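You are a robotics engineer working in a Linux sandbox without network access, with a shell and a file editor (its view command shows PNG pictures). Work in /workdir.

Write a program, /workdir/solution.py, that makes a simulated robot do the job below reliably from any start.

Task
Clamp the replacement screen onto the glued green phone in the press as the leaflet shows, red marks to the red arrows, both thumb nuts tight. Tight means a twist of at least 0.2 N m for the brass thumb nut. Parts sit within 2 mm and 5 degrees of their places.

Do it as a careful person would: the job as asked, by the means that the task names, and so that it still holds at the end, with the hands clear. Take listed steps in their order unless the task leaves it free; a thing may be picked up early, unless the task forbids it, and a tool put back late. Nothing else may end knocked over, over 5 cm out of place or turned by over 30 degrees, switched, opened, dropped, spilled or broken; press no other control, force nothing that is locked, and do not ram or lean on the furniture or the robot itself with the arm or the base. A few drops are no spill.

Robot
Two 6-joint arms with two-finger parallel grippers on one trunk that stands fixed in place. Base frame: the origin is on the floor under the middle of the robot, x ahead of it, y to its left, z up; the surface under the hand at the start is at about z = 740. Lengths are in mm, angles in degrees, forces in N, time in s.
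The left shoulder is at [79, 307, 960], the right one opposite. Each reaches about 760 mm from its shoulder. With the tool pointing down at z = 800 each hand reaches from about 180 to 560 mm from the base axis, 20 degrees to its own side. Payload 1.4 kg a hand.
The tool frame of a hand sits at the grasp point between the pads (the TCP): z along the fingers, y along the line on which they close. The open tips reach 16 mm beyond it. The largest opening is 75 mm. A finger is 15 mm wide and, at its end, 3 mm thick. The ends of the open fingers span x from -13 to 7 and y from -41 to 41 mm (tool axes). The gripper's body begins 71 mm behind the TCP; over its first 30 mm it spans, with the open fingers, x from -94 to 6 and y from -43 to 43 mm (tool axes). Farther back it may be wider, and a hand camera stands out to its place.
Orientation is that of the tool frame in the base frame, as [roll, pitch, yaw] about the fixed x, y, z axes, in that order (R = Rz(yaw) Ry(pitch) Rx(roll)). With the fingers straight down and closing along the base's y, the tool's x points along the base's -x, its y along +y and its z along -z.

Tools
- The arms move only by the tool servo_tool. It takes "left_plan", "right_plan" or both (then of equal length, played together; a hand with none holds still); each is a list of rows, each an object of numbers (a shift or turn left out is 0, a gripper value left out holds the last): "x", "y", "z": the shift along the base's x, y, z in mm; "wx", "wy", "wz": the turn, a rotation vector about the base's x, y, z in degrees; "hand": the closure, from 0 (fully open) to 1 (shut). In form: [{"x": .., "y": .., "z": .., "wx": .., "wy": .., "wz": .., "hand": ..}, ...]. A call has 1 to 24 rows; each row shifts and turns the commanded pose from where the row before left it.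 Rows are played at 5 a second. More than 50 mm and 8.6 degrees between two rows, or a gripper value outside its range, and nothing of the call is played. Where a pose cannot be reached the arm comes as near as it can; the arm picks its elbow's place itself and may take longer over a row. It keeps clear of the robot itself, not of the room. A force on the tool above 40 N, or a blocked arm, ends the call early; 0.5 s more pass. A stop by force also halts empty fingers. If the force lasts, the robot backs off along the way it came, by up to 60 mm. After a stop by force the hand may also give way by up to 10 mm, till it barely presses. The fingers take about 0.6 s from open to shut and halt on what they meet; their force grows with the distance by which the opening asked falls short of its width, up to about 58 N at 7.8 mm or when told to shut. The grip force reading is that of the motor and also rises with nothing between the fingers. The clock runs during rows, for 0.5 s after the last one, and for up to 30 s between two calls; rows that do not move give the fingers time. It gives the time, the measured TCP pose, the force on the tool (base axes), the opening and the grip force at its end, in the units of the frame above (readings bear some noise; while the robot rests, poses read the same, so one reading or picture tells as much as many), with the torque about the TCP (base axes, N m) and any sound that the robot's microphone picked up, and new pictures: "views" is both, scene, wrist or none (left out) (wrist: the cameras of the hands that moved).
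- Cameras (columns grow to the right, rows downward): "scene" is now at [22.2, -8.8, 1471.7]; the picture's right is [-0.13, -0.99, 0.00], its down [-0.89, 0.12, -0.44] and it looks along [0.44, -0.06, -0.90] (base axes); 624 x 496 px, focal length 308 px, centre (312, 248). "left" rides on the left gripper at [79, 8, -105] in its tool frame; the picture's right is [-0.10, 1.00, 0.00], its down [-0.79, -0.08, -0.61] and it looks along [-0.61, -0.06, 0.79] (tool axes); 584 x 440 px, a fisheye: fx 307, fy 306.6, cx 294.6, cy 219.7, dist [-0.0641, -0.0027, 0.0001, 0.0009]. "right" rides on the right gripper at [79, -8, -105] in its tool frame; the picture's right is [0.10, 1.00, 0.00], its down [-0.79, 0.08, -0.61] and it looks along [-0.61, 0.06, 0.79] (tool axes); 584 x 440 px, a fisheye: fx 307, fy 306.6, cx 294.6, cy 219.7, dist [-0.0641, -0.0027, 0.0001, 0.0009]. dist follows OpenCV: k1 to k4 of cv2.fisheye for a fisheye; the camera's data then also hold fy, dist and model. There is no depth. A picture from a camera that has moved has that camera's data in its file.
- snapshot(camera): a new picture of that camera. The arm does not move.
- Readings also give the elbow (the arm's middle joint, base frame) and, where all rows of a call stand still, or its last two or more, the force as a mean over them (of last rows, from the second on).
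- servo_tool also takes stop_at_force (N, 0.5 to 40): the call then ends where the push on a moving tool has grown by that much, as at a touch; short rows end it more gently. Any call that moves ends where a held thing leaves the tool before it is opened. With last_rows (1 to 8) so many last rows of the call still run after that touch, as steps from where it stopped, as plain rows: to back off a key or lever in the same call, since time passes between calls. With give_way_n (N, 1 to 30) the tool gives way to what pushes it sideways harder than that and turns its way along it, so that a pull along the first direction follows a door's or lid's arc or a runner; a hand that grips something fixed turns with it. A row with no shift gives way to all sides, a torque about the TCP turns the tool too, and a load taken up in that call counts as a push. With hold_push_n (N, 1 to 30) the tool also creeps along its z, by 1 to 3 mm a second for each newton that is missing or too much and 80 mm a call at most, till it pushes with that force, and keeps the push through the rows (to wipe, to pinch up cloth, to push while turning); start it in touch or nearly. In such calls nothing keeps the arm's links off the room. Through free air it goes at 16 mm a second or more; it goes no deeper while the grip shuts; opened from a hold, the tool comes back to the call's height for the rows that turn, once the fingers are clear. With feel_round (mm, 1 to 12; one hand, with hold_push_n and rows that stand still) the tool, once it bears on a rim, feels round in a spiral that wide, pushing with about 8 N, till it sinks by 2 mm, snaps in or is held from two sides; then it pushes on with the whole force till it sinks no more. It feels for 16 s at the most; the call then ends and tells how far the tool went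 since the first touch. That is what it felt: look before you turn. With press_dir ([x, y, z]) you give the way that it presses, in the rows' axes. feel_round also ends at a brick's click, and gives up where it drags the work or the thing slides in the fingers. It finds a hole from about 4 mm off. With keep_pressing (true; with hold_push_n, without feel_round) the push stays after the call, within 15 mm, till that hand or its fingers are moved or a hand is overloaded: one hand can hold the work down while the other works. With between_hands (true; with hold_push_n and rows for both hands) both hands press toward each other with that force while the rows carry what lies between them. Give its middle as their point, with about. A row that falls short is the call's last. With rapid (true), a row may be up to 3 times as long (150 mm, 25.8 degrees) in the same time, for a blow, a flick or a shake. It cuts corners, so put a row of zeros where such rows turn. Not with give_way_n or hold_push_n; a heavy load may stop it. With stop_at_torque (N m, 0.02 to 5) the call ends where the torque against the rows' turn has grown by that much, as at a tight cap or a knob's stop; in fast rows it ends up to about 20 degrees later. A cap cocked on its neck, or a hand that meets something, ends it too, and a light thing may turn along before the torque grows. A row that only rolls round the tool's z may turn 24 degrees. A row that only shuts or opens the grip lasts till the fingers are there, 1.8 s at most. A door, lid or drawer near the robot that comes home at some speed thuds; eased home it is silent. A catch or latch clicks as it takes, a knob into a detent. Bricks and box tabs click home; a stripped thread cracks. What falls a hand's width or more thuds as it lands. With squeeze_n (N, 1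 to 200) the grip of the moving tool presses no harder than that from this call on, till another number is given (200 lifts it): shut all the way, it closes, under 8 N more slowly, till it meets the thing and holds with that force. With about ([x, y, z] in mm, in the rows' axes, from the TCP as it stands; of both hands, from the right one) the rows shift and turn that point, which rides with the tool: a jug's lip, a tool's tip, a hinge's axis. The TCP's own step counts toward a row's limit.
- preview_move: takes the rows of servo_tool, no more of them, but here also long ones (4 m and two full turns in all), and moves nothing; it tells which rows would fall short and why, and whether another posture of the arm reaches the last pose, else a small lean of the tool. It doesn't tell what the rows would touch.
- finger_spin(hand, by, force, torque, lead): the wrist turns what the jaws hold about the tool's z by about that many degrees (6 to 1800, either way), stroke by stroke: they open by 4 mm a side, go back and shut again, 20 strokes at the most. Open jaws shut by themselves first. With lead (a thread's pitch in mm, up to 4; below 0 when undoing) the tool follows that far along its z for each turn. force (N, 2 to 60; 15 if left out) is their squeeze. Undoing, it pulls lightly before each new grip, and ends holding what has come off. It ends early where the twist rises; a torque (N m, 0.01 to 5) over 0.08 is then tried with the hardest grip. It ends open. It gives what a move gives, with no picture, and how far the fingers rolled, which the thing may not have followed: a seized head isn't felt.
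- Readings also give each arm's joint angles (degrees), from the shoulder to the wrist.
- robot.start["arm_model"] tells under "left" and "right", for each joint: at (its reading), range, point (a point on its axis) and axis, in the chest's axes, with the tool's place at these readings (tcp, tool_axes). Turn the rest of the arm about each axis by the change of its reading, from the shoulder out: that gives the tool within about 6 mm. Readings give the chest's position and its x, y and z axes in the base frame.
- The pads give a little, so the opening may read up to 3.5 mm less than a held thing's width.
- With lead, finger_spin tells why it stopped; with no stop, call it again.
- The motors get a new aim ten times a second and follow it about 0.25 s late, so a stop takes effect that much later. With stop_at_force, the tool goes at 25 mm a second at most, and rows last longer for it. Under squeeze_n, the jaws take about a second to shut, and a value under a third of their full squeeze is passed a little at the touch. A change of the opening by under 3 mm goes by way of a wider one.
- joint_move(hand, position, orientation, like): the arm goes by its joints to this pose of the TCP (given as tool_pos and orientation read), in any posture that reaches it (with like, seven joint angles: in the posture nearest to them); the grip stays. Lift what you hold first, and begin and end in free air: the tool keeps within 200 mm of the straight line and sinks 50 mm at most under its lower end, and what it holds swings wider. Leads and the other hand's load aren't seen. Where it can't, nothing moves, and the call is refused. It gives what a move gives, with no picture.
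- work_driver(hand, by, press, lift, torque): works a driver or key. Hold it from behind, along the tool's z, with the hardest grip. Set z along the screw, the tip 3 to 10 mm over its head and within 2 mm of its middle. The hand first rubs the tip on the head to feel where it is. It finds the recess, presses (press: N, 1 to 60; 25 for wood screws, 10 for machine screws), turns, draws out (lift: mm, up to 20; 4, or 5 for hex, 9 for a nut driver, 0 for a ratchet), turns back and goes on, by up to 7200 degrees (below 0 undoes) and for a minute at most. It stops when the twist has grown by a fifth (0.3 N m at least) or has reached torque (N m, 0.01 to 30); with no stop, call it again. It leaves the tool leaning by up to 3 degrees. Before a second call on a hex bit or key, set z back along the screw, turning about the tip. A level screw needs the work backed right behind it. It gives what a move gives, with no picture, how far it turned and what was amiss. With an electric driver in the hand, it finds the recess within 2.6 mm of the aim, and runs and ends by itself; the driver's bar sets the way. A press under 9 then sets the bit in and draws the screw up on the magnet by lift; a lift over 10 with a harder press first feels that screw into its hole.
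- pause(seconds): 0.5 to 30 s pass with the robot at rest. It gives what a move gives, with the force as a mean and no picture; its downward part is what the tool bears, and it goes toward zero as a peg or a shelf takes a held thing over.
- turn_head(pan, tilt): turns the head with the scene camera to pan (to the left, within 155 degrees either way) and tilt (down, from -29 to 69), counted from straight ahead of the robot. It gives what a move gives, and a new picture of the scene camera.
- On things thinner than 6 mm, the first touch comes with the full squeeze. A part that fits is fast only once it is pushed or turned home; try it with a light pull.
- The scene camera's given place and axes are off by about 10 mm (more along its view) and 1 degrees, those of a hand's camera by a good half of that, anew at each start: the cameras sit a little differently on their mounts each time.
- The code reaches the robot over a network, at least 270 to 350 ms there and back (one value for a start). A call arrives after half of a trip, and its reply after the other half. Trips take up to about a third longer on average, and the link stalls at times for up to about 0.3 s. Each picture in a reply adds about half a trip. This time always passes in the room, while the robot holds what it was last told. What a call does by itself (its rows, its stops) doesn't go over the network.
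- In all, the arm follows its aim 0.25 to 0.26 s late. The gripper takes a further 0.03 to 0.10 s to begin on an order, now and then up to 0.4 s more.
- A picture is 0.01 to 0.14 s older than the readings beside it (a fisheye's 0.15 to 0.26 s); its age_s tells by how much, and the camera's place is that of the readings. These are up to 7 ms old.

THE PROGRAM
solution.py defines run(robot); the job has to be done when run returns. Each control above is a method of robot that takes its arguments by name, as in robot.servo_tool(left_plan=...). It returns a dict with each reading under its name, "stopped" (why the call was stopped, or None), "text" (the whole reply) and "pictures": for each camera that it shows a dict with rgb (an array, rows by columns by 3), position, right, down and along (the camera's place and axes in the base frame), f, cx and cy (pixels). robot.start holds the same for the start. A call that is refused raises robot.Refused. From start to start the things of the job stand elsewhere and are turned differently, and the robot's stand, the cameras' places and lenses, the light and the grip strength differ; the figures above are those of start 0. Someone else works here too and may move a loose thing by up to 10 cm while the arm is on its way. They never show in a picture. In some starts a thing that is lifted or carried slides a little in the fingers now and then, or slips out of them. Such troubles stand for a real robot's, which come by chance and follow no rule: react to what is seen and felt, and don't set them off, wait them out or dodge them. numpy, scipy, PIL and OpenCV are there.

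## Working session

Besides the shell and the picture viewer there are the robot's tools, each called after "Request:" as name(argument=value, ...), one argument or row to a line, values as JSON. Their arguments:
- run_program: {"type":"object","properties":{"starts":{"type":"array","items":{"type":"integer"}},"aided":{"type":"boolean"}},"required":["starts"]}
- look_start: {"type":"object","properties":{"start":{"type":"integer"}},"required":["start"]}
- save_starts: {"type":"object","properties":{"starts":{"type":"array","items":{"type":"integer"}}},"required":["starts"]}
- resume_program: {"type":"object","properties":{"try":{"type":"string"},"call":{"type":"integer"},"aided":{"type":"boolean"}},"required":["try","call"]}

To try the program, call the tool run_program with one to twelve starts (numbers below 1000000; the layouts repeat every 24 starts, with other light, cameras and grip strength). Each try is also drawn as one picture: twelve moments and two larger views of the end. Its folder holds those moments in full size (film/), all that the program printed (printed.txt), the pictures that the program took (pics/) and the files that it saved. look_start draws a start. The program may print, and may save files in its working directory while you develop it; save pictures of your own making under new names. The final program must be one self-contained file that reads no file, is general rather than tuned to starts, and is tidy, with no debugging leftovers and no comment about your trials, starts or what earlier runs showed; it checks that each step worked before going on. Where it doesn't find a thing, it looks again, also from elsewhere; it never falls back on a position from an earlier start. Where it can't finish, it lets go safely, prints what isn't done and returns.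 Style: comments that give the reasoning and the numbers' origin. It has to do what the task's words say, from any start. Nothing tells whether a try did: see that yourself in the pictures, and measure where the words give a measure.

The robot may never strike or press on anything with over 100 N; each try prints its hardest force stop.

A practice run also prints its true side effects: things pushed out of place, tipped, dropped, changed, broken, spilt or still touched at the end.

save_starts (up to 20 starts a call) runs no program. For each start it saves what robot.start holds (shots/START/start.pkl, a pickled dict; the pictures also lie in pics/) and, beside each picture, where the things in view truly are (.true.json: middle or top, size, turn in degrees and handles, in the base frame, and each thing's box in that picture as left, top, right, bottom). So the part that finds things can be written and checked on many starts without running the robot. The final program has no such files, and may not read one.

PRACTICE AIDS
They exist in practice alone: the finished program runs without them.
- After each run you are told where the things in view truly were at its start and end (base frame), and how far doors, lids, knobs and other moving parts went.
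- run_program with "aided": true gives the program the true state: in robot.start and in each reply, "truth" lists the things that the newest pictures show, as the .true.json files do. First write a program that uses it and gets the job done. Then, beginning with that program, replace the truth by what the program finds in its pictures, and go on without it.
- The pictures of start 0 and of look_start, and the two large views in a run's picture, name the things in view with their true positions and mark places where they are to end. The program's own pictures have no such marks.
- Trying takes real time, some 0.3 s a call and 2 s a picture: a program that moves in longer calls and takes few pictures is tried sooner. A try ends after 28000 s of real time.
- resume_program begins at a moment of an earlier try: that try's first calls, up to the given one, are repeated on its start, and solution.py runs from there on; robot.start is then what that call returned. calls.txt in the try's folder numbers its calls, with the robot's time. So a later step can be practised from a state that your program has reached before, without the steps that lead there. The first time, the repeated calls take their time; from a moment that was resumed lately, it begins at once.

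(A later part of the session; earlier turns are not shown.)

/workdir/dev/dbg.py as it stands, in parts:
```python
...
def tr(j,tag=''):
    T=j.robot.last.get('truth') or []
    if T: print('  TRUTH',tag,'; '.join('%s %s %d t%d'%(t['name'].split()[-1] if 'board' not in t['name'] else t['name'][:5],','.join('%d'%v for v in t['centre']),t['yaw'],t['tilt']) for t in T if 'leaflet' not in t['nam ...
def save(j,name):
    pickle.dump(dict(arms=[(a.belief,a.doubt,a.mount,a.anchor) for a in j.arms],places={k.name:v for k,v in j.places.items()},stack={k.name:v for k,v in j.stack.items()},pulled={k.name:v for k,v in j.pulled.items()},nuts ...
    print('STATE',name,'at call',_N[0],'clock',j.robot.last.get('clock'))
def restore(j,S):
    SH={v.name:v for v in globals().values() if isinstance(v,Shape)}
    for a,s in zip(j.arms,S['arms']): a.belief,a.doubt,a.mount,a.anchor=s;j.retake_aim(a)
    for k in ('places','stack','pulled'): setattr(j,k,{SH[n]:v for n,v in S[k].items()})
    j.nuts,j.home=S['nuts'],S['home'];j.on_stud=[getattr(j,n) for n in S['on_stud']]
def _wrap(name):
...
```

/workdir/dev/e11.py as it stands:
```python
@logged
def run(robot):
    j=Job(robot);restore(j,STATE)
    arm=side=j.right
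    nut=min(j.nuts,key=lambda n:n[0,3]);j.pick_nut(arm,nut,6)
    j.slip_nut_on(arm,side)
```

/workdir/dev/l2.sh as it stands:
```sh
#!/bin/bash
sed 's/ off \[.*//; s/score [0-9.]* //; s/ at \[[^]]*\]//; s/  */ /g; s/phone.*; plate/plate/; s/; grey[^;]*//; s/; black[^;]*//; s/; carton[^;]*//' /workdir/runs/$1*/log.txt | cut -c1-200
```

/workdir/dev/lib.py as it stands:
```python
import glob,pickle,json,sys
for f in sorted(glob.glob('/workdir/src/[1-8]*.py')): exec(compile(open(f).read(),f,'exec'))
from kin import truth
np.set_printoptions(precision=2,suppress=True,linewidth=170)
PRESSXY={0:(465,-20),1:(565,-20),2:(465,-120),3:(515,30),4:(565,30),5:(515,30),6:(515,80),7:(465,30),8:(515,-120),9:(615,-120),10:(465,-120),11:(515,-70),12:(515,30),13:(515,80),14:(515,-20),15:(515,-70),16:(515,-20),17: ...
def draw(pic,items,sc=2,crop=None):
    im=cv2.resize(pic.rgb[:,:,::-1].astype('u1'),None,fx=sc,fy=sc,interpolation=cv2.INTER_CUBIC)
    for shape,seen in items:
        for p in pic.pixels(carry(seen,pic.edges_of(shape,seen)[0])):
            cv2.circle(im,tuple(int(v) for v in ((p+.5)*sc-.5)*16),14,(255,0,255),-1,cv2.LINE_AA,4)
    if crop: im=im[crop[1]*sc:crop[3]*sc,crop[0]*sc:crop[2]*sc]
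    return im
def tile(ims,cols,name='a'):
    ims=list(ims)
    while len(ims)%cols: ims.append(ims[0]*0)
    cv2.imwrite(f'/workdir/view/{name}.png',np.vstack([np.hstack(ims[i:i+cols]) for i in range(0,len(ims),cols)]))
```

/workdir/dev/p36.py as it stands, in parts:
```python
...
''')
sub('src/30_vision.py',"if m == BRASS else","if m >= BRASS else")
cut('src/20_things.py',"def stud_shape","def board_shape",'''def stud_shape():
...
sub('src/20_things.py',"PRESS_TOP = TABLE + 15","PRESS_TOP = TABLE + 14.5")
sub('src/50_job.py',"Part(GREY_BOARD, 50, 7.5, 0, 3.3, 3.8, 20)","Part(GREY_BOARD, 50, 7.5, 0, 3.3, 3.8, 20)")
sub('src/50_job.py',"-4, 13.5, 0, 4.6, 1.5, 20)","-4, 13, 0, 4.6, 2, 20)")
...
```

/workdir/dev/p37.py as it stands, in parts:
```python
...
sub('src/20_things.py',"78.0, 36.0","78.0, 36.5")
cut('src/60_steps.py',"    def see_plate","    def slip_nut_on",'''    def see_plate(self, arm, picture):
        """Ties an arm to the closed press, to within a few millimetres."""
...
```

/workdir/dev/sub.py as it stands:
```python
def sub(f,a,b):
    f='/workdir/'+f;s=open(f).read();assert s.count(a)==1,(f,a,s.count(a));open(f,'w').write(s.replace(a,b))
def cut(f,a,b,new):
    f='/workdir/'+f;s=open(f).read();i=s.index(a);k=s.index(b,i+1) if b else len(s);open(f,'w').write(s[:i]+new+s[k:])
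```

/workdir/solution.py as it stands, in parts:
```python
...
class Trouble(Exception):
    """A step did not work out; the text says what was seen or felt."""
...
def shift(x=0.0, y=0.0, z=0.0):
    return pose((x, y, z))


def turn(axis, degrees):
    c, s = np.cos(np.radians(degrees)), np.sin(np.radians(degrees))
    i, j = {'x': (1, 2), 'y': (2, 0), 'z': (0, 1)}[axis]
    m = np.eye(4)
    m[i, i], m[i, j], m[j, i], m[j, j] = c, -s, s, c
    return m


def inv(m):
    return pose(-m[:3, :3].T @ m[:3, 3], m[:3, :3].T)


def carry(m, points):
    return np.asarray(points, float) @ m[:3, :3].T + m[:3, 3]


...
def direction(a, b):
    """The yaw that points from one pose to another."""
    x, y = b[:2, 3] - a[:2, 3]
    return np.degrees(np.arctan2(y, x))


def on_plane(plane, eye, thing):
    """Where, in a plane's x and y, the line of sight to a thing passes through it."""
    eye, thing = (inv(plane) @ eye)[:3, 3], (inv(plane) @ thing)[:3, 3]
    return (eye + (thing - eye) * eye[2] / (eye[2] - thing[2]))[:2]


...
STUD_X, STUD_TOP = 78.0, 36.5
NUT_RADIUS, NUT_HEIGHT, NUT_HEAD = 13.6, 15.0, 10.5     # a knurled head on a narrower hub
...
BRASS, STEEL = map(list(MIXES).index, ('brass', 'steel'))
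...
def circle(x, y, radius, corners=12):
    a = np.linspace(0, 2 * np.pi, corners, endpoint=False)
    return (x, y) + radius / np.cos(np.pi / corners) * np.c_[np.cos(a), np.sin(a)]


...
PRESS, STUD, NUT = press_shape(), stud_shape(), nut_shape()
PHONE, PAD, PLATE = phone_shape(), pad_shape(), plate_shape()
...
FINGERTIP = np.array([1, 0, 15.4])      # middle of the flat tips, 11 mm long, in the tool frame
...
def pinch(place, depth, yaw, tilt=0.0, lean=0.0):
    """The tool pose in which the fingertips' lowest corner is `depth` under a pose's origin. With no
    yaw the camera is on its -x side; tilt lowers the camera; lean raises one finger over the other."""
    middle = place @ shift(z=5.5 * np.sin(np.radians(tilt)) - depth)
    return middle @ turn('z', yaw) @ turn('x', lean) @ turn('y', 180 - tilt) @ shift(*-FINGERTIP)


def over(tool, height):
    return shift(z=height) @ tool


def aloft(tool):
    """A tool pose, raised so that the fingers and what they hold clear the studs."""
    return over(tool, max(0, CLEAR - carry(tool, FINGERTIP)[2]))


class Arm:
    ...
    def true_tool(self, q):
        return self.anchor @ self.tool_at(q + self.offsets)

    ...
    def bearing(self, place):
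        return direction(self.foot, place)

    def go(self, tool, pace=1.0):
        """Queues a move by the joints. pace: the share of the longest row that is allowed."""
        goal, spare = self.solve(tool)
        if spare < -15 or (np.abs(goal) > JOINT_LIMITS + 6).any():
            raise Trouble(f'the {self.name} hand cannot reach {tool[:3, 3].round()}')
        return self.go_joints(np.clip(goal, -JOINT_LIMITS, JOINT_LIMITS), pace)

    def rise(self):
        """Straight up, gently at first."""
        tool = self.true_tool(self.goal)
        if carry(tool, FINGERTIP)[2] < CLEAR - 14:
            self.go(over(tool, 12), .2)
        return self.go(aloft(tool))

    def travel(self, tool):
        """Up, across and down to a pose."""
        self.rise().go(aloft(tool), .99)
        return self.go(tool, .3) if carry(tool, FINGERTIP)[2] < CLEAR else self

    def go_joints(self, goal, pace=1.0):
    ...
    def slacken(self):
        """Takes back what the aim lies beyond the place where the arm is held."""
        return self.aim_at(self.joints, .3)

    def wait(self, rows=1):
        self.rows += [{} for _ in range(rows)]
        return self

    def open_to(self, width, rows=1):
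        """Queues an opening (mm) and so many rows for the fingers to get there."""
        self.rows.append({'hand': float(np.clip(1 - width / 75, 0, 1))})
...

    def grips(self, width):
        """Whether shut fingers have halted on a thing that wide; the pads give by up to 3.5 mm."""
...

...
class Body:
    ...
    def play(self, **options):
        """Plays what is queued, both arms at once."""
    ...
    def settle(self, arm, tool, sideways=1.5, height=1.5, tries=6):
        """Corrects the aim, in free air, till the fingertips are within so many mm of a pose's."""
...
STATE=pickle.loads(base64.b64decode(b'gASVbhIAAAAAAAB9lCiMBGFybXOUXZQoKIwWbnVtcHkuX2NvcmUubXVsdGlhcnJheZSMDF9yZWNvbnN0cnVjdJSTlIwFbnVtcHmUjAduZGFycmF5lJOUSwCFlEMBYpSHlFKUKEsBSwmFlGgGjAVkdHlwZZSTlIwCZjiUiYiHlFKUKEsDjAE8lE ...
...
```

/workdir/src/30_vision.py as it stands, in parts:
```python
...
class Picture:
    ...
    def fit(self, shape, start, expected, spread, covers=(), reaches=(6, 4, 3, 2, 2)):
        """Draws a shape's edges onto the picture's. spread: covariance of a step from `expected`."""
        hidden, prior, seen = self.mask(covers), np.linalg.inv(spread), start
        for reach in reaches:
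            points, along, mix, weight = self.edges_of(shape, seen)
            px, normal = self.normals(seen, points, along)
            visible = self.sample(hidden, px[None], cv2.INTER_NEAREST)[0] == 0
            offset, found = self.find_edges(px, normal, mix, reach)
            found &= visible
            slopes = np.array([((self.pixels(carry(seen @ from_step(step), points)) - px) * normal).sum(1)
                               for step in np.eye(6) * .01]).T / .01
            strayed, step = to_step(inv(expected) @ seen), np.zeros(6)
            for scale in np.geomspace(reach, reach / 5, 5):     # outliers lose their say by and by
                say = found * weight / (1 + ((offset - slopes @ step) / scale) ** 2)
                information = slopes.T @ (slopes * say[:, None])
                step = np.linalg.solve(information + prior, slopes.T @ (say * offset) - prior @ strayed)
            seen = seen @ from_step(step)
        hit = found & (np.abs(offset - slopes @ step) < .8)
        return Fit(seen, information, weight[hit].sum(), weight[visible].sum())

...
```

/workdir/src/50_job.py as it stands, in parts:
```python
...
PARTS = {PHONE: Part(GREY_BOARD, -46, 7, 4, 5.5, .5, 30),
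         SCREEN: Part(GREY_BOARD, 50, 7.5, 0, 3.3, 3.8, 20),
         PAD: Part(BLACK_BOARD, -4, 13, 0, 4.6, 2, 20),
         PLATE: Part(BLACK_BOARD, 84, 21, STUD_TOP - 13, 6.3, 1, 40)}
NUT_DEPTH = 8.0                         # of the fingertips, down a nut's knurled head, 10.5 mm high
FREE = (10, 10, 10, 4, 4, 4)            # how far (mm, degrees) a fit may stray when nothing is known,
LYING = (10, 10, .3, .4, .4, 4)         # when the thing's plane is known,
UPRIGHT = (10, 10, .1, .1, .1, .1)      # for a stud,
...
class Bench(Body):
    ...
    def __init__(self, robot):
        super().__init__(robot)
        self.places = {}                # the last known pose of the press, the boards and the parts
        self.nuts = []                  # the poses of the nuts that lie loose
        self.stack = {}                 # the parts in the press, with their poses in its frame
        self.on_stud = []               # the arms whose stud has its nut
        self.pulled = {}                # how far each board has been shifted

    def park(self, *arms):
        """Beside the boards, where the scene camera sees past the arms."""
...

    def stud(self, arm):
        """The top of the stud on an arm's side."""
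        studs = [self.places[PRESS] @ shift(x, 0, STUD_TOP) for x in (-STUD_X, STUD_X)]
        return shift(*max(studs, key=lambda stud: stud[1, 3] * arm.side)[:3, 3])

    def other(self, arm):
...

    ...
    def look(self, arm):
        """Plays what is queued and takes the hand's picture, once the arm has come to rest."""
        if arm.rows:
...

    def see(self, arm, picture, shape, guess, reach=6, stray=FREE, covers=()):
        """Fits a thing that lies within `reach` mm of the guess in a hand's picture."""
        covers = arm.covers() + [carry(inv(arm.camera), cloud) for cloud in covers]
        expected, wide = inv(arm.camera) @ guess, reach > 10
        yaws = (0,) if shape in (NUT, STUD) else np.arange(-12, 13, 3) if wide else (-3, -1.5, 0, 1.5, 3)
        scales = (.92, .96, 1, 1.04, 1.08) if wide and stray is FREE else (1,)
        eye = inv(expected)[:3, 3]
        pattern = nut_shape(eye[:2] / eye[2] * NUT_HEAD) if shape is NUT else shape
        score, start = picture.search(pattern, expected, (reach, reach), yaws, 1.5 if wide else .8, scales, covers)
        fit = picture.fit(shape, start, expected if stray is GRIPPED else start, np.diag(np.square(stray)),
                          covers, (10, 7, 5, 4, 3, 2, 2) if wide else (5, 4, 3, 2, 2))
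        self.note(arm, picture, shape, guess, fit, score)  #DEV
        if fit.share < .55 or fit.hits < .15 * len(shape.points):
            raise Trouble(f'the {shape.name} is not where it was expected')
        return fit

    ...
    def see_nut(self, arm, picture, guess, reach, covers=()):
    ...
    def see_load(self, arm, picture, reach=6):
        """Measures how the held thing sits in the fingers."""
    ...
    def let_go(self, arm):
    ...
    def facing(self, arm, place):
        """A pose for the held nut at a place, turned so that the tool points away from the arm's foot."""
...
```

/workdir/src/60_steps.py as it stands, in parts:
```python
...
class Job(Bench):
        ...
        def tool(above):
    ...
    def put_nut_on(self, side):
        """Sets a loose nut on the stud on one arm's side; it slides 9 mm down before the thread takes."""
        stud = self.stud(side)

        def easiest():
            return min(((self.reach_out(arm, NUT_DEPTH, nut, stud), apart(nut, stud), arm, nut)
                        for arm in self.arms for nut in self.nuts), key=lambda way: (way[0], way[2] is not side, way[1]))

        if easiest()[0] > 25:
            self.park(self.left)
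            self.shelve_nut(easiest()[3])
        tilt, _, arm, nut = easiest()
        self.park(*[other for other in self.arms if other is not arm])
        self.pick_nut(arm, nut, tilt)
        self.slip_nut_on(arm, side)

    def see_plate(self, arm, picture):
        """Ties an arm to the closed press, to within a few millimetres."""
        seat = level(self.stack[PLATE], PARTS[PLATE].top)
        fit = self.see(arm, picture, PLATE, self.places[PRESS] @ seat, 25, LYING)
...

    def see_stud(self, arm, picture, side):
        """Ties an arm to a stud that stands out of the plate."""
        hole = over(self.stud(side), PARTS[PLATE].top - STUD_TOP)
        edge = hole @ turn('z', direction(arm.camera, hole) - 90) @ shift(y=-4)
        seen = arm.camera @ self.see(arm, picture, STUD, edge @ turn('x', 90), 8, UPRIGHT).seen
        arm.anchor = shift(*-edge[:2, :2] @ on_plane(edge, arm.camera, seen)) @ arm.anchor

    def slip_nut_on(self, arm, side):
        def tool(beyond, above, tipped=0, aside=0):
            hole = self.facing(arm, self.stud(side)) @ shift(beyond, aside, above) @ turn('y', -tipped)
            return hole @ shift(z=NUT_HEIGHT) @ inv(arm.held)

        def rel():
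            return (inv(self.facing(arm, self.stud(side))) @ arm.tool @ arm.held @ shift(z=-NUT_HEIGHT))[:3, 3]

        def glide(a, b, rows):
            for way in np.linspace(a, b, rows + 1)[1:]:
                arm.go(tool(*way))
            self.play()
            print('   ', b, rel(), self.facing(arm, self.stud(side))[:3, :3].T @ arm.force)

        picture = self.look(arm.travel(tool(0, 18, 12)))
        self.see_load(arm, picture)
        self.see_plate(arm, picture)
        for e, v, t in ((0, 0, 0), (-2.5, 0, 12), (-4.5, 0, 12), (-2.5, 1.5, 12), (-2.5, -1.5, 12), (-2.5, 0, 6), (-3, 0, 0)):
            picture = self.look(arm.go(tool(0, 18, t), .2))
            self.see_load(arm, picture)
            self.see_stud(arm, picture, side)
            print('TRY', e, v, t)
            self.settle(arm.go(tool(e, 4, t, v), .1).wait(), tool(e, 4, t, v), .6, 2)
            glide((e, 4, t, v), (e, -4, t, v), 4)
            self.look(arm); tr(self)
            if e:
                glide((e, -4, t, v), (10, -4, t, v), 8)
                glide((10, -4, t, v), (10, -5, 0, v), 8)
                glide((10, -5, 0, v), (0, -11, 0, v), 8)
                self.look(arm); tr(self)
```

Request:
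resume_program(
  try="020_start7",
  call=174,
  aided=true,
)

```text
start 7: the program ran to its end; ended at 339 s after 37 calls; force stops 0; side effects: sp nut0 is still touched; picture: runs/027_start7/film.png
truly, at the start (base frame, mm): glued green phone middle [398.0, 274.0, 757.0], turned -83.0 degrees; replacement screen middle [493.0, 285.0, 754.0], turned -83.0 degrees; yellow rubber pad middle [377.0, -193.0, 756.0], turned -89.0 degrees; blue pressure plate middle [465.0, -192.0, 757.0], turned -89.0 degrees; brass thumb nut middle [319.0, 104.0, 747.0], turned -78.0 degrees; brass thumb nut middle [545.0, -358.0, 747.0], turned 98.0 degrees; black press board middle [381.0, -193.0, 747.0], turned -89.0 degrees; grey screen board middle [443.0, 279.0, 746.0], turned -83.0 degrees
truly, at the end (base frame, mm): glued green phone middle [427.0, 34.0, 758.0], turned -89.0 degrees; replacement screen middle [427.0, 34.0, 760.0], turned -89.0 degrees; yellow rubber pad middle [427.0, 34.0, 764.0], turned -89.0 degrees; blue pressure plate middle [427.0, 34.0, 771.0], turned -89.0 degrees; brass thumb nut middle [421.0, -48.0, 815.0], turned -101.0 degrees; screen press base middle [427.0, 35.0, 765.0], turned -89.0 degrees; black press board middle [381.0, -193.0, 747.0], turned -89.0 degrees; grey screen board middle [443.0, 279.0, 746.0], turned -83.0 degrees; press leaflet middle [745.0, -6.0, 873.0], turned -111.0 degrees
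FAIL Trouble('the nut is not where it was expected')
```

```bash
cd /workdir; dev/l2.sh 027 | grep -v 'r nut\|settle' | sed 's/plate [^;]*; //; s/; nut 545[^;]*//'
```

```text
== pick_nut ['right', [299.0, 120.0, 755.0], 6] call 5
 TRUTH pick_nut nut 319,103,747 -78 t0; base 427,35,765 -89 t0
 see#13 r plate share 0.75 hits 108 vs guess [ 0.94 -1.12 -0.23 -0.39 -0.36 -0.05]
 see#15 r stud share 1.00 hits 18 vs guess [-0.23 -2.16 0. -0. 0. -0. ]
TRY 0 0 0
 (0, -4, 0, 0) [-0.77 1.52 -3.03] [-2.08 0.34 2.5 ]
 TRUTH nut 426,-45,798 -100 t0; base 427,35,765 -89 t0
 see#23 r stud share 1.00 hits 18 vs guess [ 0.39 0.6 -0. -0. -0. 0. ]
TRY -2.5 0 12
 (-2.5, -4, 12, 0) [-3.6 1.43 -4.03] [-0.02 0.5 1. ]
 TRUTH nut 421,-49,796 -99 t12; base 427,35,765 -89 t0
 (10, -4, 12, 0) [ 4.06 0.22 -7.75] [-3.83 0.09 0.2 ]
 (10, -5, 0, 0) [ 2.65 -0.86 -7.71] [-6.84 0.82 0.2 ]
 (0, -11, 0, 0) [ 2.4 1.93 -11.12] [ 4.22 -1.81 -0.2 ]
 TRUTH nut 428,-43,789 -100 t0; base 427,35,765 -89 t0
Traceback (most recent call last):
 File "solution.py", line 1227, in run
 try: body(Spy(robot))
 ~~~~^^^^^^^^^^^^
 File "solution.py", line 1238, in run
 j.slip_nut_on(arm,side)
 ~~~~~~~~~~~~~^^^^^^^^^^
 File "solution.py", line 1161, in slip_nut_on
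 self.see_load(arm, picture)
 ~~~~~~~~~~~~~^^^^^^^^^^^^^^
 File "solution.py", line 816, in see_load
 arm.held = arm.mount @ self.see(arm, picture, arm.load, guess, reach, stray).seen
 ~~~~~~~~^^^^^^^^^^^^^^^^^^^^^^^^^^^^^^^^^^^^^^^^^^^^^
 File "solution.py", line 781, in see
 raise Trouble(f'the {shape.name} is not where it was expected')
<run_path>.Trouble: the nut is not where it was expected
```

```bash
cd /workdir/dev && cat > p38.py <<'E'
from sub import *
sub('src/50_job.py',"fit.share < .55 or","fit.share < (.4 if shape is NUT else .55) or")
cut('src/60_steps.py',"        for e, v, t in ((0, 0, 0)",None,'''        for e, v, t in ((3, 0, 0), (0, 0, 12), (3, 0, 12), (-1, 2, 12), (-1, -2, 12), (-6, 0, 12), (-1, 0, 6), (0, 0, 0)):
            picture = self.look(arm.go(tool(0, 18, t), .2))
            self.see_load(arm, picture)
            self.see_stud(arm, picture, side)
            print('TRY', e, v, t)
            self.settle(arm.go(tool(e, 5, t, v), .1).wait(), tool(e, 5, t, v), 1, 2)
            glide((e, 5, t, v), (e, -5, t, v), 4)
            self.look(arm); tr(self)
            glide((e, -5, t, v), (e + 10, -5, t, v), 7)
            glide((e + 10, -5, t, v), (e + 6, -7, 0, v), 6)
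            glide((e + 6, -7, 0, v), (e + 2, -12, 0, v), 5)
            self.see_plate(arm, self.look(arm)); tr(self)
            print('SIGHT', on_plane(self.facing(arm, over(self.stud(side), 6)), arm.camera, arm.tool @ arm.held))
''')
E
python p38.py; cd ..
(cat src/[1-8]*.py dev/dbg.py; python dev/mkstate.py runs/020_start7/plate.pkl; cat dev/e11.py) > solution.py
```

```text
(no output)
```

Request:
resume_program(
  try="020_start7",
  call=174,
  aided=true,
)

```text
start 7: the program ran to its end; ended at 440 s after 105 calls; force stops 0; side effects: sp nut0 is still touched; picture: runs/028_start7/film.png
truly, at the start (base frame, mm): glued green phone middle [398.0, 274.0, 757.0], turned -83.0 degrees; replacement screen middle [493.0, 285.0, 754.0], turned -83.0 degrees; yellow rubber pad middle [377.0, -193.0, 756.0], turned -89.0 degrees; blue pressure plate middle [465.0, -192.0, 757.0], turned -89.0 degrees; brass thumb nut middle [319.0, 104.0, 747.0], turned -78.0 degrees; brass thumb nut middle [545.0, -358.0, 747.0], turned 98.0 degrees; black press board middle [381.0, -193.0, 747.0], turned -89.0 degrees; grey screen board middle [443.0, 279.0, 746.0], turned -83.0 degrees
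truly, at the end (base frame, mm): glued green phone middle [428.0, 34.0, 758.0], turned -89.0 degrees; replacement screen middle [427.0, 34.0, 760.0], turned -89.0 degrees; yellow rubber pad middle [427.0, 34.0, 764.0], turned -89.0 degrees; blue pressure plate middle [427.0, 34.0, 771.0], turned -89.0 degrees; brass thumb nut middle [429.0, -43.0, 789.0], turned -102.0 degrees; screen press base middle [428.0, 35.0, 765.0], turned -89.0 degrees; black press board middle [381.0, -193.0, 747.0], turned -89.0 degrees; grey screen board middle [443.0, 279.0, 746.0], turned -83.0 degrees; press leaflet middle [745.0, -6.0, 873.0], turned -111.0 degrees
ok
```

```bash
cd /workdir; dev/l2.sh 028 | grep -v 'see#\|settle' | sed 's/plate [^;]*; //; s/; nut 545[^;]*//'; grep -o 'r nut score.*hits' runs/028*/log.txt | cut -d' ' -f6 | xargs
```

```text
== pick_nut ['right', [299.0, 120.0, 755.0], 6] call 5
 TRUTH pick_nut nut 318,104,748 -78 t0; base 427,35,765 -89 t0
TRY 3 0 0
 (3, -5, 0, 0) [ 2.62 0.56 -4.9 ] [1.5 0.07 0.9 ]
 TRUTH nut 428,-44,796 -100 t0; base 427,35,765 -89 t0
 (13, -5, 0, 0) [ 3.55 -0.21 -7.35] [-6.65 0.91 -0.1 ]
 (9, -7, 0, 0) [ 3.18 -0.3 -11.94] [-0.94 0.04 -2.2 ]
 (5, -12, 0, 0) [ 3.66 1.2 -11.53] [ 8.18 -0.26 -1.1 ]
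 TRUTH nut 428,-43,789 -101 t0; base 427,35,765 -89 t0
SIGHT [-1.09 0.12]
TRY 0 0 12
 (0, -5, 12, 0) [-2.34 -0.88 -4.1 ] [-0.03 -0.22 0.6 ]
 TRUTH nut 422,-48,797 -101 t8; base 427,35,765 -89 t0
 (10, -5, 12, 0) [ 1.13 -0.12 -4.06] [-4.6 0. 1.4]
 (6, -7, 0, 0) [ 3.01 2.12 -7.82] [-7.76 0.71 0.3 ]
 (2, -12, 0, 0) [ 2.54 -0.88 -11.99] [ 4.66 0.08 -0.5 ]
 TRUTH nut 428,-43,789 -101 t0; base 428,35,765 -89 t0
SIGHT [-1.06 0.16]
TRY 3 0 12
 (3, -5, 12, 0) [ 1.25 -0.21 -4.13] [-0.64 -0.05 2.6 ]
 TRUTH nut 426,-47,797 -101 t7; base 428,35,765 -89 t0
 (13, -5, 12, 0) [ 4.63 0.97 -9.15] [-2.64 -0.14 -0.3 ]
 (9, -7, 0, 0) [ 3.04 -0.1 -8.26] [-7.35 0.05 -0.1 ]
 (5, -12, 0, 0) [ 2.36 0.36 -11.93] [ 4.2 1.37 -1. ]
 TRUTH nut 429,-43,789 -101 t0; base 428,35,765 -89 t0
SIGHT [-1.05 0.18]
TRY -1 2 12
 (-1, -5, 12, 2) [-5.44 2.22 -5.58] [ 0.13 -0.33 1. ]
 TRUTH nut 419,-48,796 -102 t7; base 428,35,765 -89 t0
 (9, -5, 12, 2) [-4.36 1.69 -9.76] [-5.14 -0.6 2.1 ]
 (5, -7, 0, 2) [-6.05 1.45 -7.56] [-4.71 0.56 0.3 ]
 (1, -12, 0, 2) [-5.94 1.76 -7.18] [3.53 0.37 1.7 ]
 TRUTH nut 421,-47,794 -101 t6; base 428,35,765 -89 t0
SIGHT [-5.06 0.92]
TRY -1 -2 12
 (-1, -5, 12, -2) [-4.01 -2.18 -4.73] [0.14 0.03 1.4 ]
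 TRUTH nut 422,-51,797 -101 t7; base 428,35,765 -89 t0
 (9, -5, 12, -2) [-3.31 -2.13 -9.43] [-5. -0.59 0.1 ]
 (5, -7, 0, -2) [-4.94 -2.91 -7.83] [-5.35 0.14 -0.7 ]
 (1, -12, 0, -2) [-4.7 -2.46 -7.68] [ 2.19 -0.16 1.2 ]
 TRUTH nut 424,-51,794 -101 t6; base 428,35,765 -89 t0
SIGHT [-4.18 -3.12]
TRY -6 0 12
 (-6, -5, 12, 0) [-9.15 -1.05 -5.14] [-1.56 -0.5 0.3 ]
 TRUTH nut 416,-51,797 -101 t7; base 428,35,765 -89 t0
 (4, -5, 12, 0) [-4.35 0.58 -8.99] [-6.16 -0.13 0.5 ]
 (0, -7, 0, 0) [-6.31 -1.59 -7.97] [-6.54 0.37 -1.1 ]
 (-4, -12, 0, 0) [-6.26 -0.29 -7.7 ] [2.78 0.15 2.4 ]
 TRUTH nut 421,-48,794 -101 t5; base 428,35,765 -89 t0
SIGHT [-5.29 0.81]
TRY -1 0 6
 (-1, -5, 6, 0) [-1.31 -1.84 -3.54] [2.72 0.09 0.8 ]
 TRUTH nut 425,-49,798 -102 t2; base 428,35,765 -89 t0
 (9, -5, 6, 0) [ 3.34 0.24 -4.11] [-3.42 -0.58 0.7 ]
 (5, -7, 0, 0) [ 2.85 -1.4 -3.97] [-4.52 0.65 2.5 ]
 (1, -12, 0, 0) [ 3.02 -0.99 -3.34] [ 6.29 -0.53 2.3 ]
 TRUTH nut 430,-45,798 -102 t4; base 428,35,765 -89 t0
SIGHT [ 7.51 -1.86]
TRY 0 0 0
 (0, -5, 0, 0) [-2.41 -0.44 -3.63] [-1.96 0.86 3.4 ]
 TRUTH nut 425,-46,798 -102 t4; base 428,35,765 -89 t0
 (10, -5, 0, 0) [ 2.43 0.25 -11.38] [-8.43 0.08 -0.4 ]
 (6, -7, 0, 0) [ 3.27 0.13 -9.41] [ 2.14 0.11 -0.3 ]
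 (2, -12, 0, 0) [ 2.51 -0.29 -12.27] [ 4.39 0.39 -0.6 ]
 TRUTH nut 429,-43,789 -102 t0; base 428,35,765 -89 t0
SIGHT [-1.49 -0.7 ]
1.00 0.82 0.81 0.70 0.66 0.66 0.57 0.62 0.62 0.50 0.54
```

```bash
cd /workdir/dev && cat > p39.py <<'E'
from sub import *
cut('src/60_steps.py',"    def see_stud",None,'''    def see_stud(self, arm, picture, side):
        """The shift from where a stud is thought to stand out of the plate to where it is seen."""
        hole = over(self.stud(side), PARTS[PLATE].top - STUD_TOP)
        edge = hole @ turn('z', direction(arm.camera, hole) - 90) @ shift(y=-4)
        seen = arm.camera @ self.see(arm, picture, STUD, edge @ turn('x', 90), 8, UPRIGHT).seen
        return edge[:2, :2] @ on_plane(edge, arm.camera, seen)

    def slip_nut_on(self, arm, side):
        """One camera can't tell a higher nut from a farther one. But a nut that has missed rests on the
        stud's tip, at a known height, and then the picture shows by how much it has missed."""
        def tool(above):
            return self.facing(arm, shift(*aim, NUT_HEIGHT + above) @ self.stud(side)) @ inv(arm.held)

        def look():
            picture = self.look(arm)
            self.see_load(arm, picture)
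            self.see_plate(arm, picture)
            return picture

        def nut_if(above):      # where the nut is beside the stud, if it is that high
            return on_plane(over(self.stud(side), NUT_HEIGHT + above), arm.camera, arm.tool @ arm.held) - stud

        aim = (0, 0)
        arm.travel(tool(20))
        aim = stud = self.see_stud(arm, look(), side)
        # The stud's tapered tip forgives a millimetre; later tries are spread by that much.
        for spread in [(0, 0)] * 3 + [*circle(0, 0, .8, 4), *circle(0, 0, 1.6, 5)]:
            self.settle(arm.go(tool(4), .2).wait(), tool(4), .5, 2)
            hover = arm.joints
            arm.go(tool(-NUT_SLIDE - 2), .06)
            look()
            sunk = (tool(0) - arm.tool)[2, 3]
            print('hop', sunk, nut_if(0), nut_if(-NUT_SLIDE), arm.force)  #DEV
            if sunk > 6 and np.linalg.norm(nut_if(-NUT_SLIDE)) < .35 * np.linalg.norm(nut_if(0) - nut_if(-NUT_SLIDE)):
                return
            missed = nut_if(0) / max(1, np.linalg.norm(nut_if(0)) / 8)      # farther off, it has slid beside
            aim = aim + (arm.true_tool(hover) - tool(4))[:2, 3] - missed + spread
            arm.go_joints(hover, .2)
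        raise Trouble('a nut would not go onto its stud')

    def on_nut(self, arm, yaw):
        """The upright tool pose on the nut of an arm's stud, turned that far from the wrist's middle."""
        return pinch(self.stud(arm), NUT_DEPTH - self.on_stud[arm], arm.bearing(self.stud(arm)) + yaw)

    def find_nut(self, arm, reach):
        nut = over(self.stud(arm), self.on_stud[arm])
        arm.anchor = shift(*(nut - self.see_nut(arm, self.look(arm), nut, reach))[:2, 3]) @ arm.anchor

    def go_to_nut(self, arm):
        self.park(self.other(arm))
        self.play()
        arm.open_to(45).travel(aloft(self.on_nut(arm, 0)))
        self.find_nut(arm, 25)
        arm.go(aloft(self.on_nut(arm, 90)))
        self.find_nut(arm, 8)
        arm.go(self.on_nut(arm, 90), .2)

    def swing(self, arm, start, end, step):
        for yaw in np.linspace(start, end, int(np.ceil(abs(end - start) / step)) + 1)[1:]:
            arm.go(self.on_nut(arm, yaw), 3)
        arm.wait()
        self.play(rapid=True)

    def grip_nut(self, arm, yaw, squeeze):
        self.settle(arm, self.on_nut(arm, yaw), 2.5, 2.5, 3)
        arm.open_to(0, 2)
        self.play(squeeze_n=squeeze)
        if not arm.grips(NUT.width):
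            raise Trouble('the fingers have missed a nut on its stud')
''')
sub('src/60_steps.py',"        self.slip_nut_on(arm, side)\n","""        self.slip_nut_on(arm, side)
        self.let_go(arm)
        self.see_nut(arm, self.look(arm), over(self.stud(side), NUT_HEIGHT - NUT_SLIDE), 6)
        self.on_stud[side] = NUT_HEIGHT - NUT_SLIDE
""")
sub('src/60_steps.py','''side; it slides 9 mm down before the thread takes."""''','''side."""''')
sub('src/50_job.py',"self.on_stud = []               # the arms whose stud has its nut","self.on_stud = {}               # per arm whose stud has its nut: that nut's top over the stud's")
sub('src/50_job.py',"FREE = (","NUT_SLIDE = 9.0                         # of a nut down its stud, before the thread takes\nFREE = (")
sub('dev/dbg.py',"on_stud=[a.name for a in j.on_stud]","on_stud={a.name:v for a,v in j.on_stud.items()}")
sub('dev/dbg.py',"j.on_stud=[getattr(j,n) for n in S['on_stud']]","j.on_stud={getattr(j,n):S['on_stud'][n] for n in S['on_stud']}")
E
python p39.py; cd ..; cat > dev/e13.py <<'E'
@logged
def run(robot):
    j=Job(robot);restore(j,STATE)
    for a in (j.right,j.left): j.put_nut_on(a)
    save(j,'nuts')
    def st(a,s): print(s,robot.last['clock'],'tips',a.tips[:3,3]-carry(j.on_nut(a,0),FINGERTIP),'lag %.2f'%(a.aim-a.joints)[5],'F',a.force,'T',a.torque,a.opening)
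    for a in (j.right,j.left):
        j.go_to_nut(a)
        for k in range(10):
            j.grip_nut(a,90,15);j.swing(a,90,-90,15);st(a,'turned');j.on_stud[a]-=.5
            a.open_to(45,2);j.swing(a,-90,90,23)
        j.picture(a.name);tr(j)
    save(j,'down')
E
(cat src/[1-8]*.py dev/dbg.py; python dev/mkstate.py runs/020_start7/plate.pkl; cat dev/e13.py) > solution.py
```

```text
(no output)
```

Request:
resume_program(
  try="020_start7",
  call=174,
  aided=true,
)

```text
start 7: the program ran to its end; ended at 602 s after 140 calls; force stops 0; side effects: none; picture: runs/029_start7/film.png
truly, at the start (base frame, mm): glued green phone middle [398.0, 274.0, 757.0], turned -83.0 degrees; replacement screen middle [493.0, 285.0, 754.0], turned -83.0 degrees; yellow rubber pad middle [377.0, -193.0, 756.0], turned -89.0 degrees; blue pressure plate middle [465.0, -192.0, 757.0], turned -89.0 degrees; brass thumb nut middle [319.0, 104.0, 747.0], turned -78.0 degrees; brass thumb nut middle [545.0, -358.0, 747.0], turned 98.0 degrees; black press board middle [381.0, -193.0, 747.0], turned -89.0 degrees; grey screen board middle [443.0, 279.0, 746.0], turned -83.0 degrees
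truly, at the end (base frame, mm): glued green phone middle [427.0, 34.0, 758.0], turned -90.0 degrees; replacement screen middle [427.0, 34.0, 760.0], turned -90.0 degrees; yellow rubber pad middle [427.0, 34.0, 765.0], turned -90.0 degrees; blue pressure plate middle [427.0, 35.0, 772.0], turned -89.0 degrees; brass thumb nut middle [427.0, -43.0, 784.0], turned -100.0 degrees; brass thumb nut middle [426.0, 113.0, 784.0], turned 173.0 degrees; screen press base middle [427.0, 35.0, 765.0], turned -90.0 degrees; grey screen board middle [443.0, 279.0, 746.0], turned -83.0 degrees; black press board middle [381.0, -193.0, 747.0], turned -89.0 degrees; press leaflet middle [745.0, -6.0, 873.0], turned -111.0 degrees
ok
```

```bash
cd /workdir; dev/l2.sh 029 | grep -v 'settle'
```

```text
== put_nut_on ['right'] call 5
== pick_nut ['right', [299.0, 120.0, 755.0], 6] call 5
 see#7 r nut share 1.00 hits 35 vs guess [-3.92 -0.61 0. -0.01 0. -0. ]
 see#9 r nut share 0.89 hits 32 vs guess [ 0.11 0.93 -0.03 -0.02 0.01 0. ]
 TRUTH pick_nut plate 427,35,771 -89 t0; nut 318,104,748 -78 t0; nut 545,-358,747 98 t0; base 427,35,765 -89 t0
 see#17 r nut share 0.67 hits 18 vs guess [ 0.68 0.19 -0.03 0.01 0.02 0. ]
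 see#17 r plate share 0.65 hits 92 vs guess [ 0.88 -1.58 -0.11 -0.27 0.19 0.17]
 see#17 r stud share 1.00 hits 18 vs guess [ 0.35 -1.31 0. -0. -0. -0. ]
 see#26 r nut share 0.56 hits 14 vs guess [ 0.16 0.17 -0.05 0. 0.04 0. ]
 see#26 r plate share 0.70 hits 95 vs guess [-0.39 -1.05 -0.04 -0.12 -0.11 0.2 ]
hop 3.975168999826451 [-2.79 -1.17] [3.96 4. ] [0.2 1.1 5.6]
 see#31 r nut share 0.62 hits 16 vs guess [ 0.12 0.18 -0.06 0. 0.05 0. ]
 see#31 r plate share 0.68 hits 95 vs guess [ 1.71 1.18 -0.13 -0.09 -0.38 -0.35]
hop 4.024375002521538 [2.28 0.38] [9.14 5.5 ] [1.8 1.3 5.5]
 see#40 r nut share 0.59 hits 16 vs guess [-0.06 0.02 -0.06 0.01 0.04 0. ]
 see#40 r plate share 0.71 hits 94 vs guess [-1.81 -1.17 -0.11 -0.14 -0.31 0.27]
hop 9.780452753444138 [-5.45 -3.91] [1.28 1.13] [-1.1 -0.1 -0.1]
 see#42 r nut share 0.60 hits 22 vs guess [-0.85 -0.14 -0.05 -0.03 0.02 0. ]
 TRUTH put_nut_on plate 427,35,771 -89 t0; nut 428,-43,789 -99 t0; nut 545,-358,747 98 t0; base 427,35,765 -89 t0
== put_nut_on ['left'] call 42
== pick_nut ['right', [516.0, -342.0, 755.0], 21] call 42
 see#44 r nut share 0.79 hits 28 vs guess [11.08 -3.29 -0.04 -0. 0.03 0. ]
 see#46 r nut share 0.70 hits 25 vs guess [ 0.08 -0.24 -0.06 0.01 0.02 0. ]
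 TRUTH pick_nut plate 427,35,771 -89 t0; nut 428,-43,789 -99 t0; nut 545,-358,748 98 t1; base 427,35,765 -89 t0
 see#53 r nut share 0.66 hits 18 vs guess [ 1.24 0.23 -0.02 0. -0.01 0. ]
 see#53 r plate share 0.88 hits 84 vs guess [-1.55 2.47 -0.08 -0.25 -0. -0.04]
 see#53 r stud share 1.00 hits 18 vs guess [ 0.3 -1. -0. -0. -0. 0. ]
 see#57 r nut share 0.68 hits 19 vs guess [ 0.12 0.19 -0.02 -0.01 0. 0. ]
 see#57 r plate share 0.86 hits 82 vs guess [ 1.27 0.98 -0.17 -0.48 -0.05 -0.33]
hop 0.37910372082831145 [-0.35 1.24] [ 8.98 12.34] [-0.2 -0.9 4.7]
 see#62 r nut share 0.64 hits 18 vs guess [-0.32 0.25 -0. 0.02 -0.01 0. ]
 see#62 r plate share 0.83 hits 80 vs guess [-0.63 -0.48 -0.12 -0.39 -0.04 0.25]
hop 9.053882320296339 [ -9.72 -11.37] [-0.54 -0.39] [0.6 0.8 3.3]
 see#64 r nut share 0.71 hits 26 vs guess [ 0.39 0.7 -0.02 0.02 0.05 0. ]
 TRUTH put_nut_on plate 427,35,771 -89 t0; nut 428,-43,789 -99 t0; nut 426,113,789 152 t0; base 427,35,765 -89 t0
STATE nuts at call 64 clock None
 see#67 r nut share 0.73 hits 26 vs guess [-3.81 -3.73 -0.03 -0.01 0.03 0. ]
 see#69 r nut share 0.73 hits 26 vs guess [ 2.26 3.32 -0.04 -0.02 -0.01 0. ]
turned 404.6 tips [-1.32 0.8 -2.18] lag 0.45 F [ 1.1 1.2 -0.5] T [ 0. -0.09 0.04] 26.1
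turned 413.9 tips [-1.74 1.64 -1.33] lag 0.75 F [ 1.9 2.4 -0.3] T [-0.01 0. 0.04] 26.4
turned 423.1 tips [-2.14 1.93 -1.29] lag 0.55 F [ 2.9 3.1 -0.4] T [-0.08 0.04 0.05] 26.4
turned 432.2 tips [-1.36 0.99 -0.81] lag 0.45 F [4.7 3.2 0.9] T [-0.07 -0.01 0.01] 26.4
turned 441.5 tips [-1.45 0.81 -0.66] lag 0.85 F [3.1 2. 0. ] T [-0.08 -0.01 0.07] 26.2
turned 450.7 tips [-1.94 1.32 -0.95] lag 0.74 F [ 2.1 2.1 -0.9] T [-0.02 -0.05 0.04] 26.2
turned 460.0 tips [-1.37 0.37 -1.25] lag 0.65 F [ 0.9 0.6 -1.3] T [ 0.04 -0.13 0.02] 25.9
turned 469.2 tips [-1.68 1.02 -1.13] lag 0.45 F [5.8 3.7 0.6] T [-0.08 0.13 0.06] 26.4
turned 478.3 tips [-1.02 -0.49 -2.06] lag 0.85 F [0.1 0.9 0.5] T [ 0.05 -0.12 0.05] 26.1
turned 487.3 tips [-1.66 0.24 -0.86] lag 0.34 F [ 1.9 1.9 -1.3] T [ 0.02 -0.03 0.05] 26.1
 TRUTH plate 427,34,772 -89 t0; nut 427,-43,784 -100 t0; nut 426,113,789 152 t0; base 427,35,765 -90 t0
 see#106 l nut share 0.48 hits 17 vs guess [-3.66 1.74 -0.04 0.02 0.02 0. ]
 see#108 l nut share 0.56 hits 20 vs guess [ 1.7 -2.12 -0.04 -0.02 0.02 0. ]
turned 515.8 tips [ 2.54 -0. 0.02] lag 0.17 F [ 3.4 -0.7 -0.8] T [0.04 0.1 0.03] 26.9
turned 524.8 tips [3.1 0.87 0.9 ] lag 0.37 F [ 5.3 -1. -0.4] T [0.05 0.19 0.07] 26.7
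turned 534.3 tips [ 2.74 1.07 -0.45] lag 0.47 F [ 1.3 0.3 -0.2] T [-0.08 -0.13 0.01] 26.8
turned 543.3 tips [ 2.7 0.52 -0.27] lag 0.17 F [ 3.8 -1.1 0.7] T [0.04 0.11 0.05] 26.9
turned 552.4 tips [2.74 0.57 0.41] lag 0.47 F [ 4.7 -1.6 0.6] T [0.05 0.08 0.03] 26.5
turned 561.4 tips [2.34 0.28 0.51] lag 0.68 F [ 2.5 -0.5 0.1] T [-0.01 0.04 0.05] 26.8
turned 570.4 tips [ 2.03 -0.88 -0.3 ] lag 0.37 F [ 3. -1. 0.8] T [-0.01 0.1 0.03] 26.5
turned 579.8 tips [ 2.65 -0.17 0.93] lag 0.76 F [ 3.8 -0.5 -0.5] T [-0.08 -0.07 0.01] 26.0
turned 589.0 tips [ 1.89 -0.8 0.23] lag 0.68 F [0.2 1.5 0.5] T [-0.06 -0.11 0.03] 26.4
turned 598.0 tips [2.59 0.61 1.13] lag 0.58 F [ 5.3 -2.4 -0.8] T [0.03 0.2 0.01] 26.3
 TRUTH plate 427,35,772 -89 t0; nut 427,-43,784 -100 t0; nut 426,113,784 173 t0; base 427,35,765 -90 t0
STATE down at call 140 clock None
```

```bash
cd /workdir && python dev/ov.py 029_start7 3 3 235,115,355,225 1 42 64 67 69 106 108
```

```text
(no output)
```

View /workdir/view/a.png

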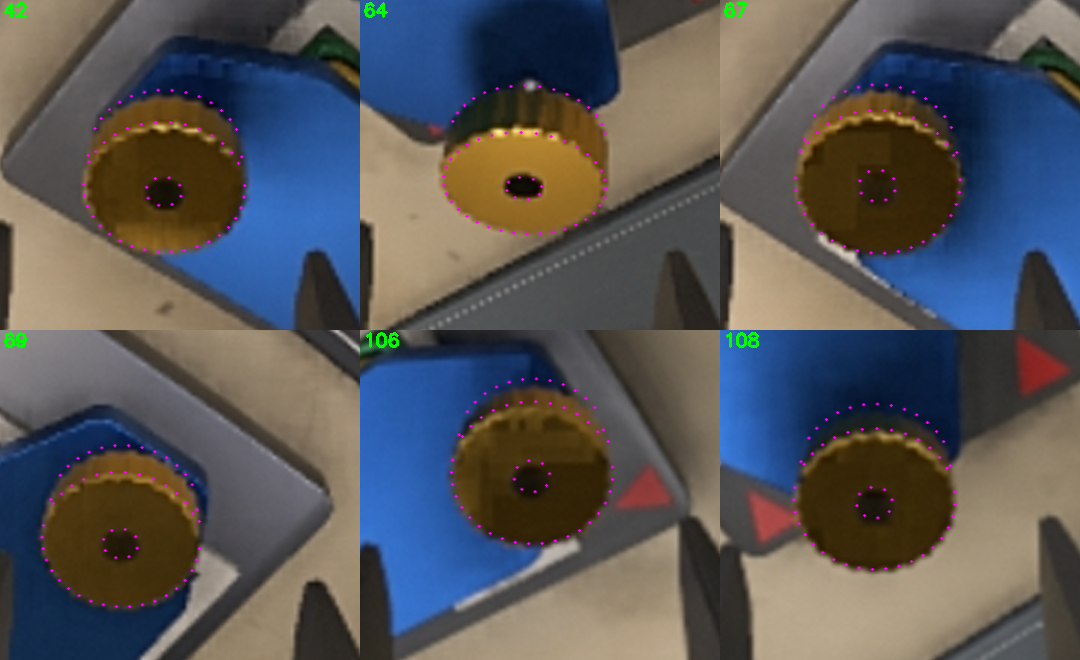

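```bash
cd /workdir/dev && cat > p40.py <<'E'
from sub import *
sub('src/30_vision.py',"hit = found & (np.abs(offset - slopes @ step) < .8)","hit = found & (np.abs(offset - slopes @ step) < np.where(mix == BRASS, 1.6, .8))    # hues bleed")
sub('src/60_steps.py',"- missed + spread","- .8 * missed + spread")
E
python p40.py; cd ..; tail -2 runs/029*/calls.txt; cat > dev/e14.py <<'E'
@logged
def run(robot):
    j=Job(robot);restore(j,STATE)
    def run_to(a,limit,strokes,step):
        j.go_to_nut(a)
        for k in range(strokes):
            j.grip_nut(a,90,50);out=[];done=False
            for y in range(90,-90,-step):
                j.swing(a,y,y-step,8);out.append('%.2f/%.1f'%(a.torque[2],(a.aim-a.joints)[5]))
                if a.torque[2]>limit: done=True;break
            print(a.name,' '.join(out),a.force,a.opening);j.picture(a.name);tr(j)
            j.on_stud[a]-=(90-y+step)/360
            a.slacken().open_to(45,2)
            if done: a.rise();j.play();return
            j.swing(a,-90,90,23)
    run_to(j.left,.2,3,30)
    run_to(j.right,.3,6,15)
    run_to(j.left,.3,3,3)
E
(cat src/[1-8]*.py dev/dbg.py; python dev/mkstate.py runs/029_start7/down.pkl; cat dev/e14.py) > solution.py
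```

```text
313 601.2 s servo_tool
314 601.5 s snapshot
```

Request:
resume_program(
  try="029_start7",
  call=314,
  aided=true,
)

```text
start 7: the program ran to its end; ended at 744 s after 81 calls; force stops 0; side effects: none; picture: runs/030_start7/film.png
truly, at the start (base frame, mm): glued green phone middle [398.0, 274.0, 757.0], turned -83.0 degrees; replacement screen middle [493.0, 285.0, 754.0], turned -83.0 degrees; yellow rubber pad middle [377.0, -193.0, 756.0], turned -89.0 degrees; blue pressure plate middle [465.0, -192.0, 757.0], turned -89.0 degrees; brass thumb nut middle [319.0, 104.0, 747.0], turned -78.0 degrees; brass thumb nut middle [545.0, -358.0, 747.0], turned 98.0 degrees; black press board middle [381.0, -193.0, 747.0], turned -89.0 degrees; grey screen board middle [443.0, 279.0, 746.0], turned -83.0 degrees
truly, at the end (base frame, mm): glued green phone middle [427.0, 34.0, 758.0], turned -90.0 degrees; replacement screen middle [427.0, 34.0, 760.0], turned -90.0 degrees; yellow rubber pad middle [427.0, 34.0, 764.0], turned -90.0 degrees; blue pressure plate middle [427.0, 35.0, 771.0], turned -89.0 degrees; brass thumb nut middle [427.0, -43.0, 783.0], turned -99.0 degrees; brass thumb nut middle [426.0, 113.0, 783.0], turned 56.0 degrees; screen press base middle [427.0, 35.0, 765.0], turned -90.0 degrees; grey screen board middle [443.0, 279.0, 746.0], turned -83.0 degrees; black press board middle [381.0, -193.0, 747.0], turned -89.0 degrees; press leaflet middle [745.0, -6.0, 873.0], turned -111.0 degrees
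FAIL Trouble('the nut is not where it was expected')
```

```bash
cd /workdir; dev/l2.sh 030 | grep -v 'settle\|^left\|^right'; grep '^left\|^right' runs/030*/log.txt
```

```text
 see#8 l nut share 0.71 hits 25 vs guess [-1.92 1.82 -0.03 0.01 -0. 0. ]
 see#10 l nut share 0.73 hits 26 vs guess [ 1.85 -1.51 -0.03 -0.01 0. 0. ]
 TRUTH plate 427,35,772 -89 t0; nut 427,-43,784 -100 t0; nut 426,113,783 -8 t0; base 427,35,765 -90 t0
 TRUTH plate 427,35,772 -89 t0; nut 427,-43,784 -100 t0; nut 426,113,783 172 t0; base 427,35,765 -90 t0
 TRUTH plate 427,35,772 -89 t0; nut 427,-43,784 -100 t0; nut 426,113,783 56 t0; base 427,35,765 -90 t0
 see#39 r nut share 0.73 hits 26 vs guess [-3.54 -1.31 -0.04 -0.02 0.02 0. ]
 see#41 r nut share 0.76 hits 27 vs guess [ 3.61 1.9 -0.03 -0. -0.01 0. ]
 TRUTH plate 427,35,772 -89 t0; nut 427,-43,783 81 t0; nut 426,113,783 56 t0; base 427,35,765 -90 t0
 TRUTH plate 426,35,771 -89 t0; nut 427,-43,783 -97 t0; nut 426,113,783 56 t0; base 427,35,765 -90 t0
 TRUTH plate 427,35,771 -89 t0; nut 427,-43,783 -99 t0; nut 426,113,783 56 t0; base 427,35,765 -90 t0
 see#79 l nut share 0.61 hits 22 vs guess [-1.63 1.68 -0.03 0.01 0.01 0. ]
 see#81 l nut share 0.36 hits 13 vs guess [ 4.19 1.88 0. -0. 0.01 -0. ]
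Traceback (most recent call last):
 File "solution.py", line 1263, in run
 try: body(Spy(robot))
 ~~~~^^^^^^^^^^^^
 File "solution.py", line 1286, in run
 run_to(j.left,.3,3,3)
 ~~~~~~^^^^^^^^^^^^^^^
 File "solution.py", line 1273, in run_to
 j.go_to_nut(a)
 ~~~~~~~~~~~^^^
 File "solution.py", line 1193, in go_to_nut
 self.find_nut(arm, 8)
 ~~~~~~~~~~~~~^^^^^^^^
 File "solution.py", line 1185, in find_nut
 arm.anchor = shift(*(nut - self.see_nut(arm, self.look(arm), nut, reach))[:2, 3]) @ arm.anchor
 ~~~~~~~~~~~~^^^^^^^^^^^^^^^^^^^^^^^^^^^^^^^^^
 File "solution.py", line 810, in see_nut
 fit = self.see(arm, picture, NUT, guess, reach, LYING, covers)
 File "solution.py", line 782, in see
 raise Trouble(f'the {shape.name} is not where it was expected')
<run_path>.Trouble: the nut is not where it was expected
left 0.02/0.9 0.04/0.6 0.05/0.7 0.08/0.6 0.05/0.2 0.05/0.2 [ 2.  -1.1  0.9] 25.8
left 0.05/1.1 0.05/0.6 0.04/0.7 0.04/0.5 0.02/0.8 0.08/0.4 [ 3.9 -2.   0.2] 26.0
left 0.06/1.3 0.07/0.8 0.14/1.7 0.43/3.4 [ 3.5 -1.2  0. ] 25.8
right 0.11/0.9 0.12/1.2 0.17/0.9 0.10/1.4 0.11/1.2 0.08/1.3 0.12/1.6 0.09/1.6 0.07/1.4 0.11/1.3 0.16/1.0 0.17/1.2 [ 5.7  3.8 -0.9] 25.5
right 0.11/1.8 0.12/1.5 0.19/1.8 0.11/2.0 0.15/1.6 0.16/1.7 0.15/2.0 0.16/2.1 0.17/2.3 0.27/1.6 0.22/1.9 0.24/1.6 [ 5.9  3.7 -0.9] 25.6
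right 0.51/3.8 [-3.3 -3.5 -0.1] 26.3
```

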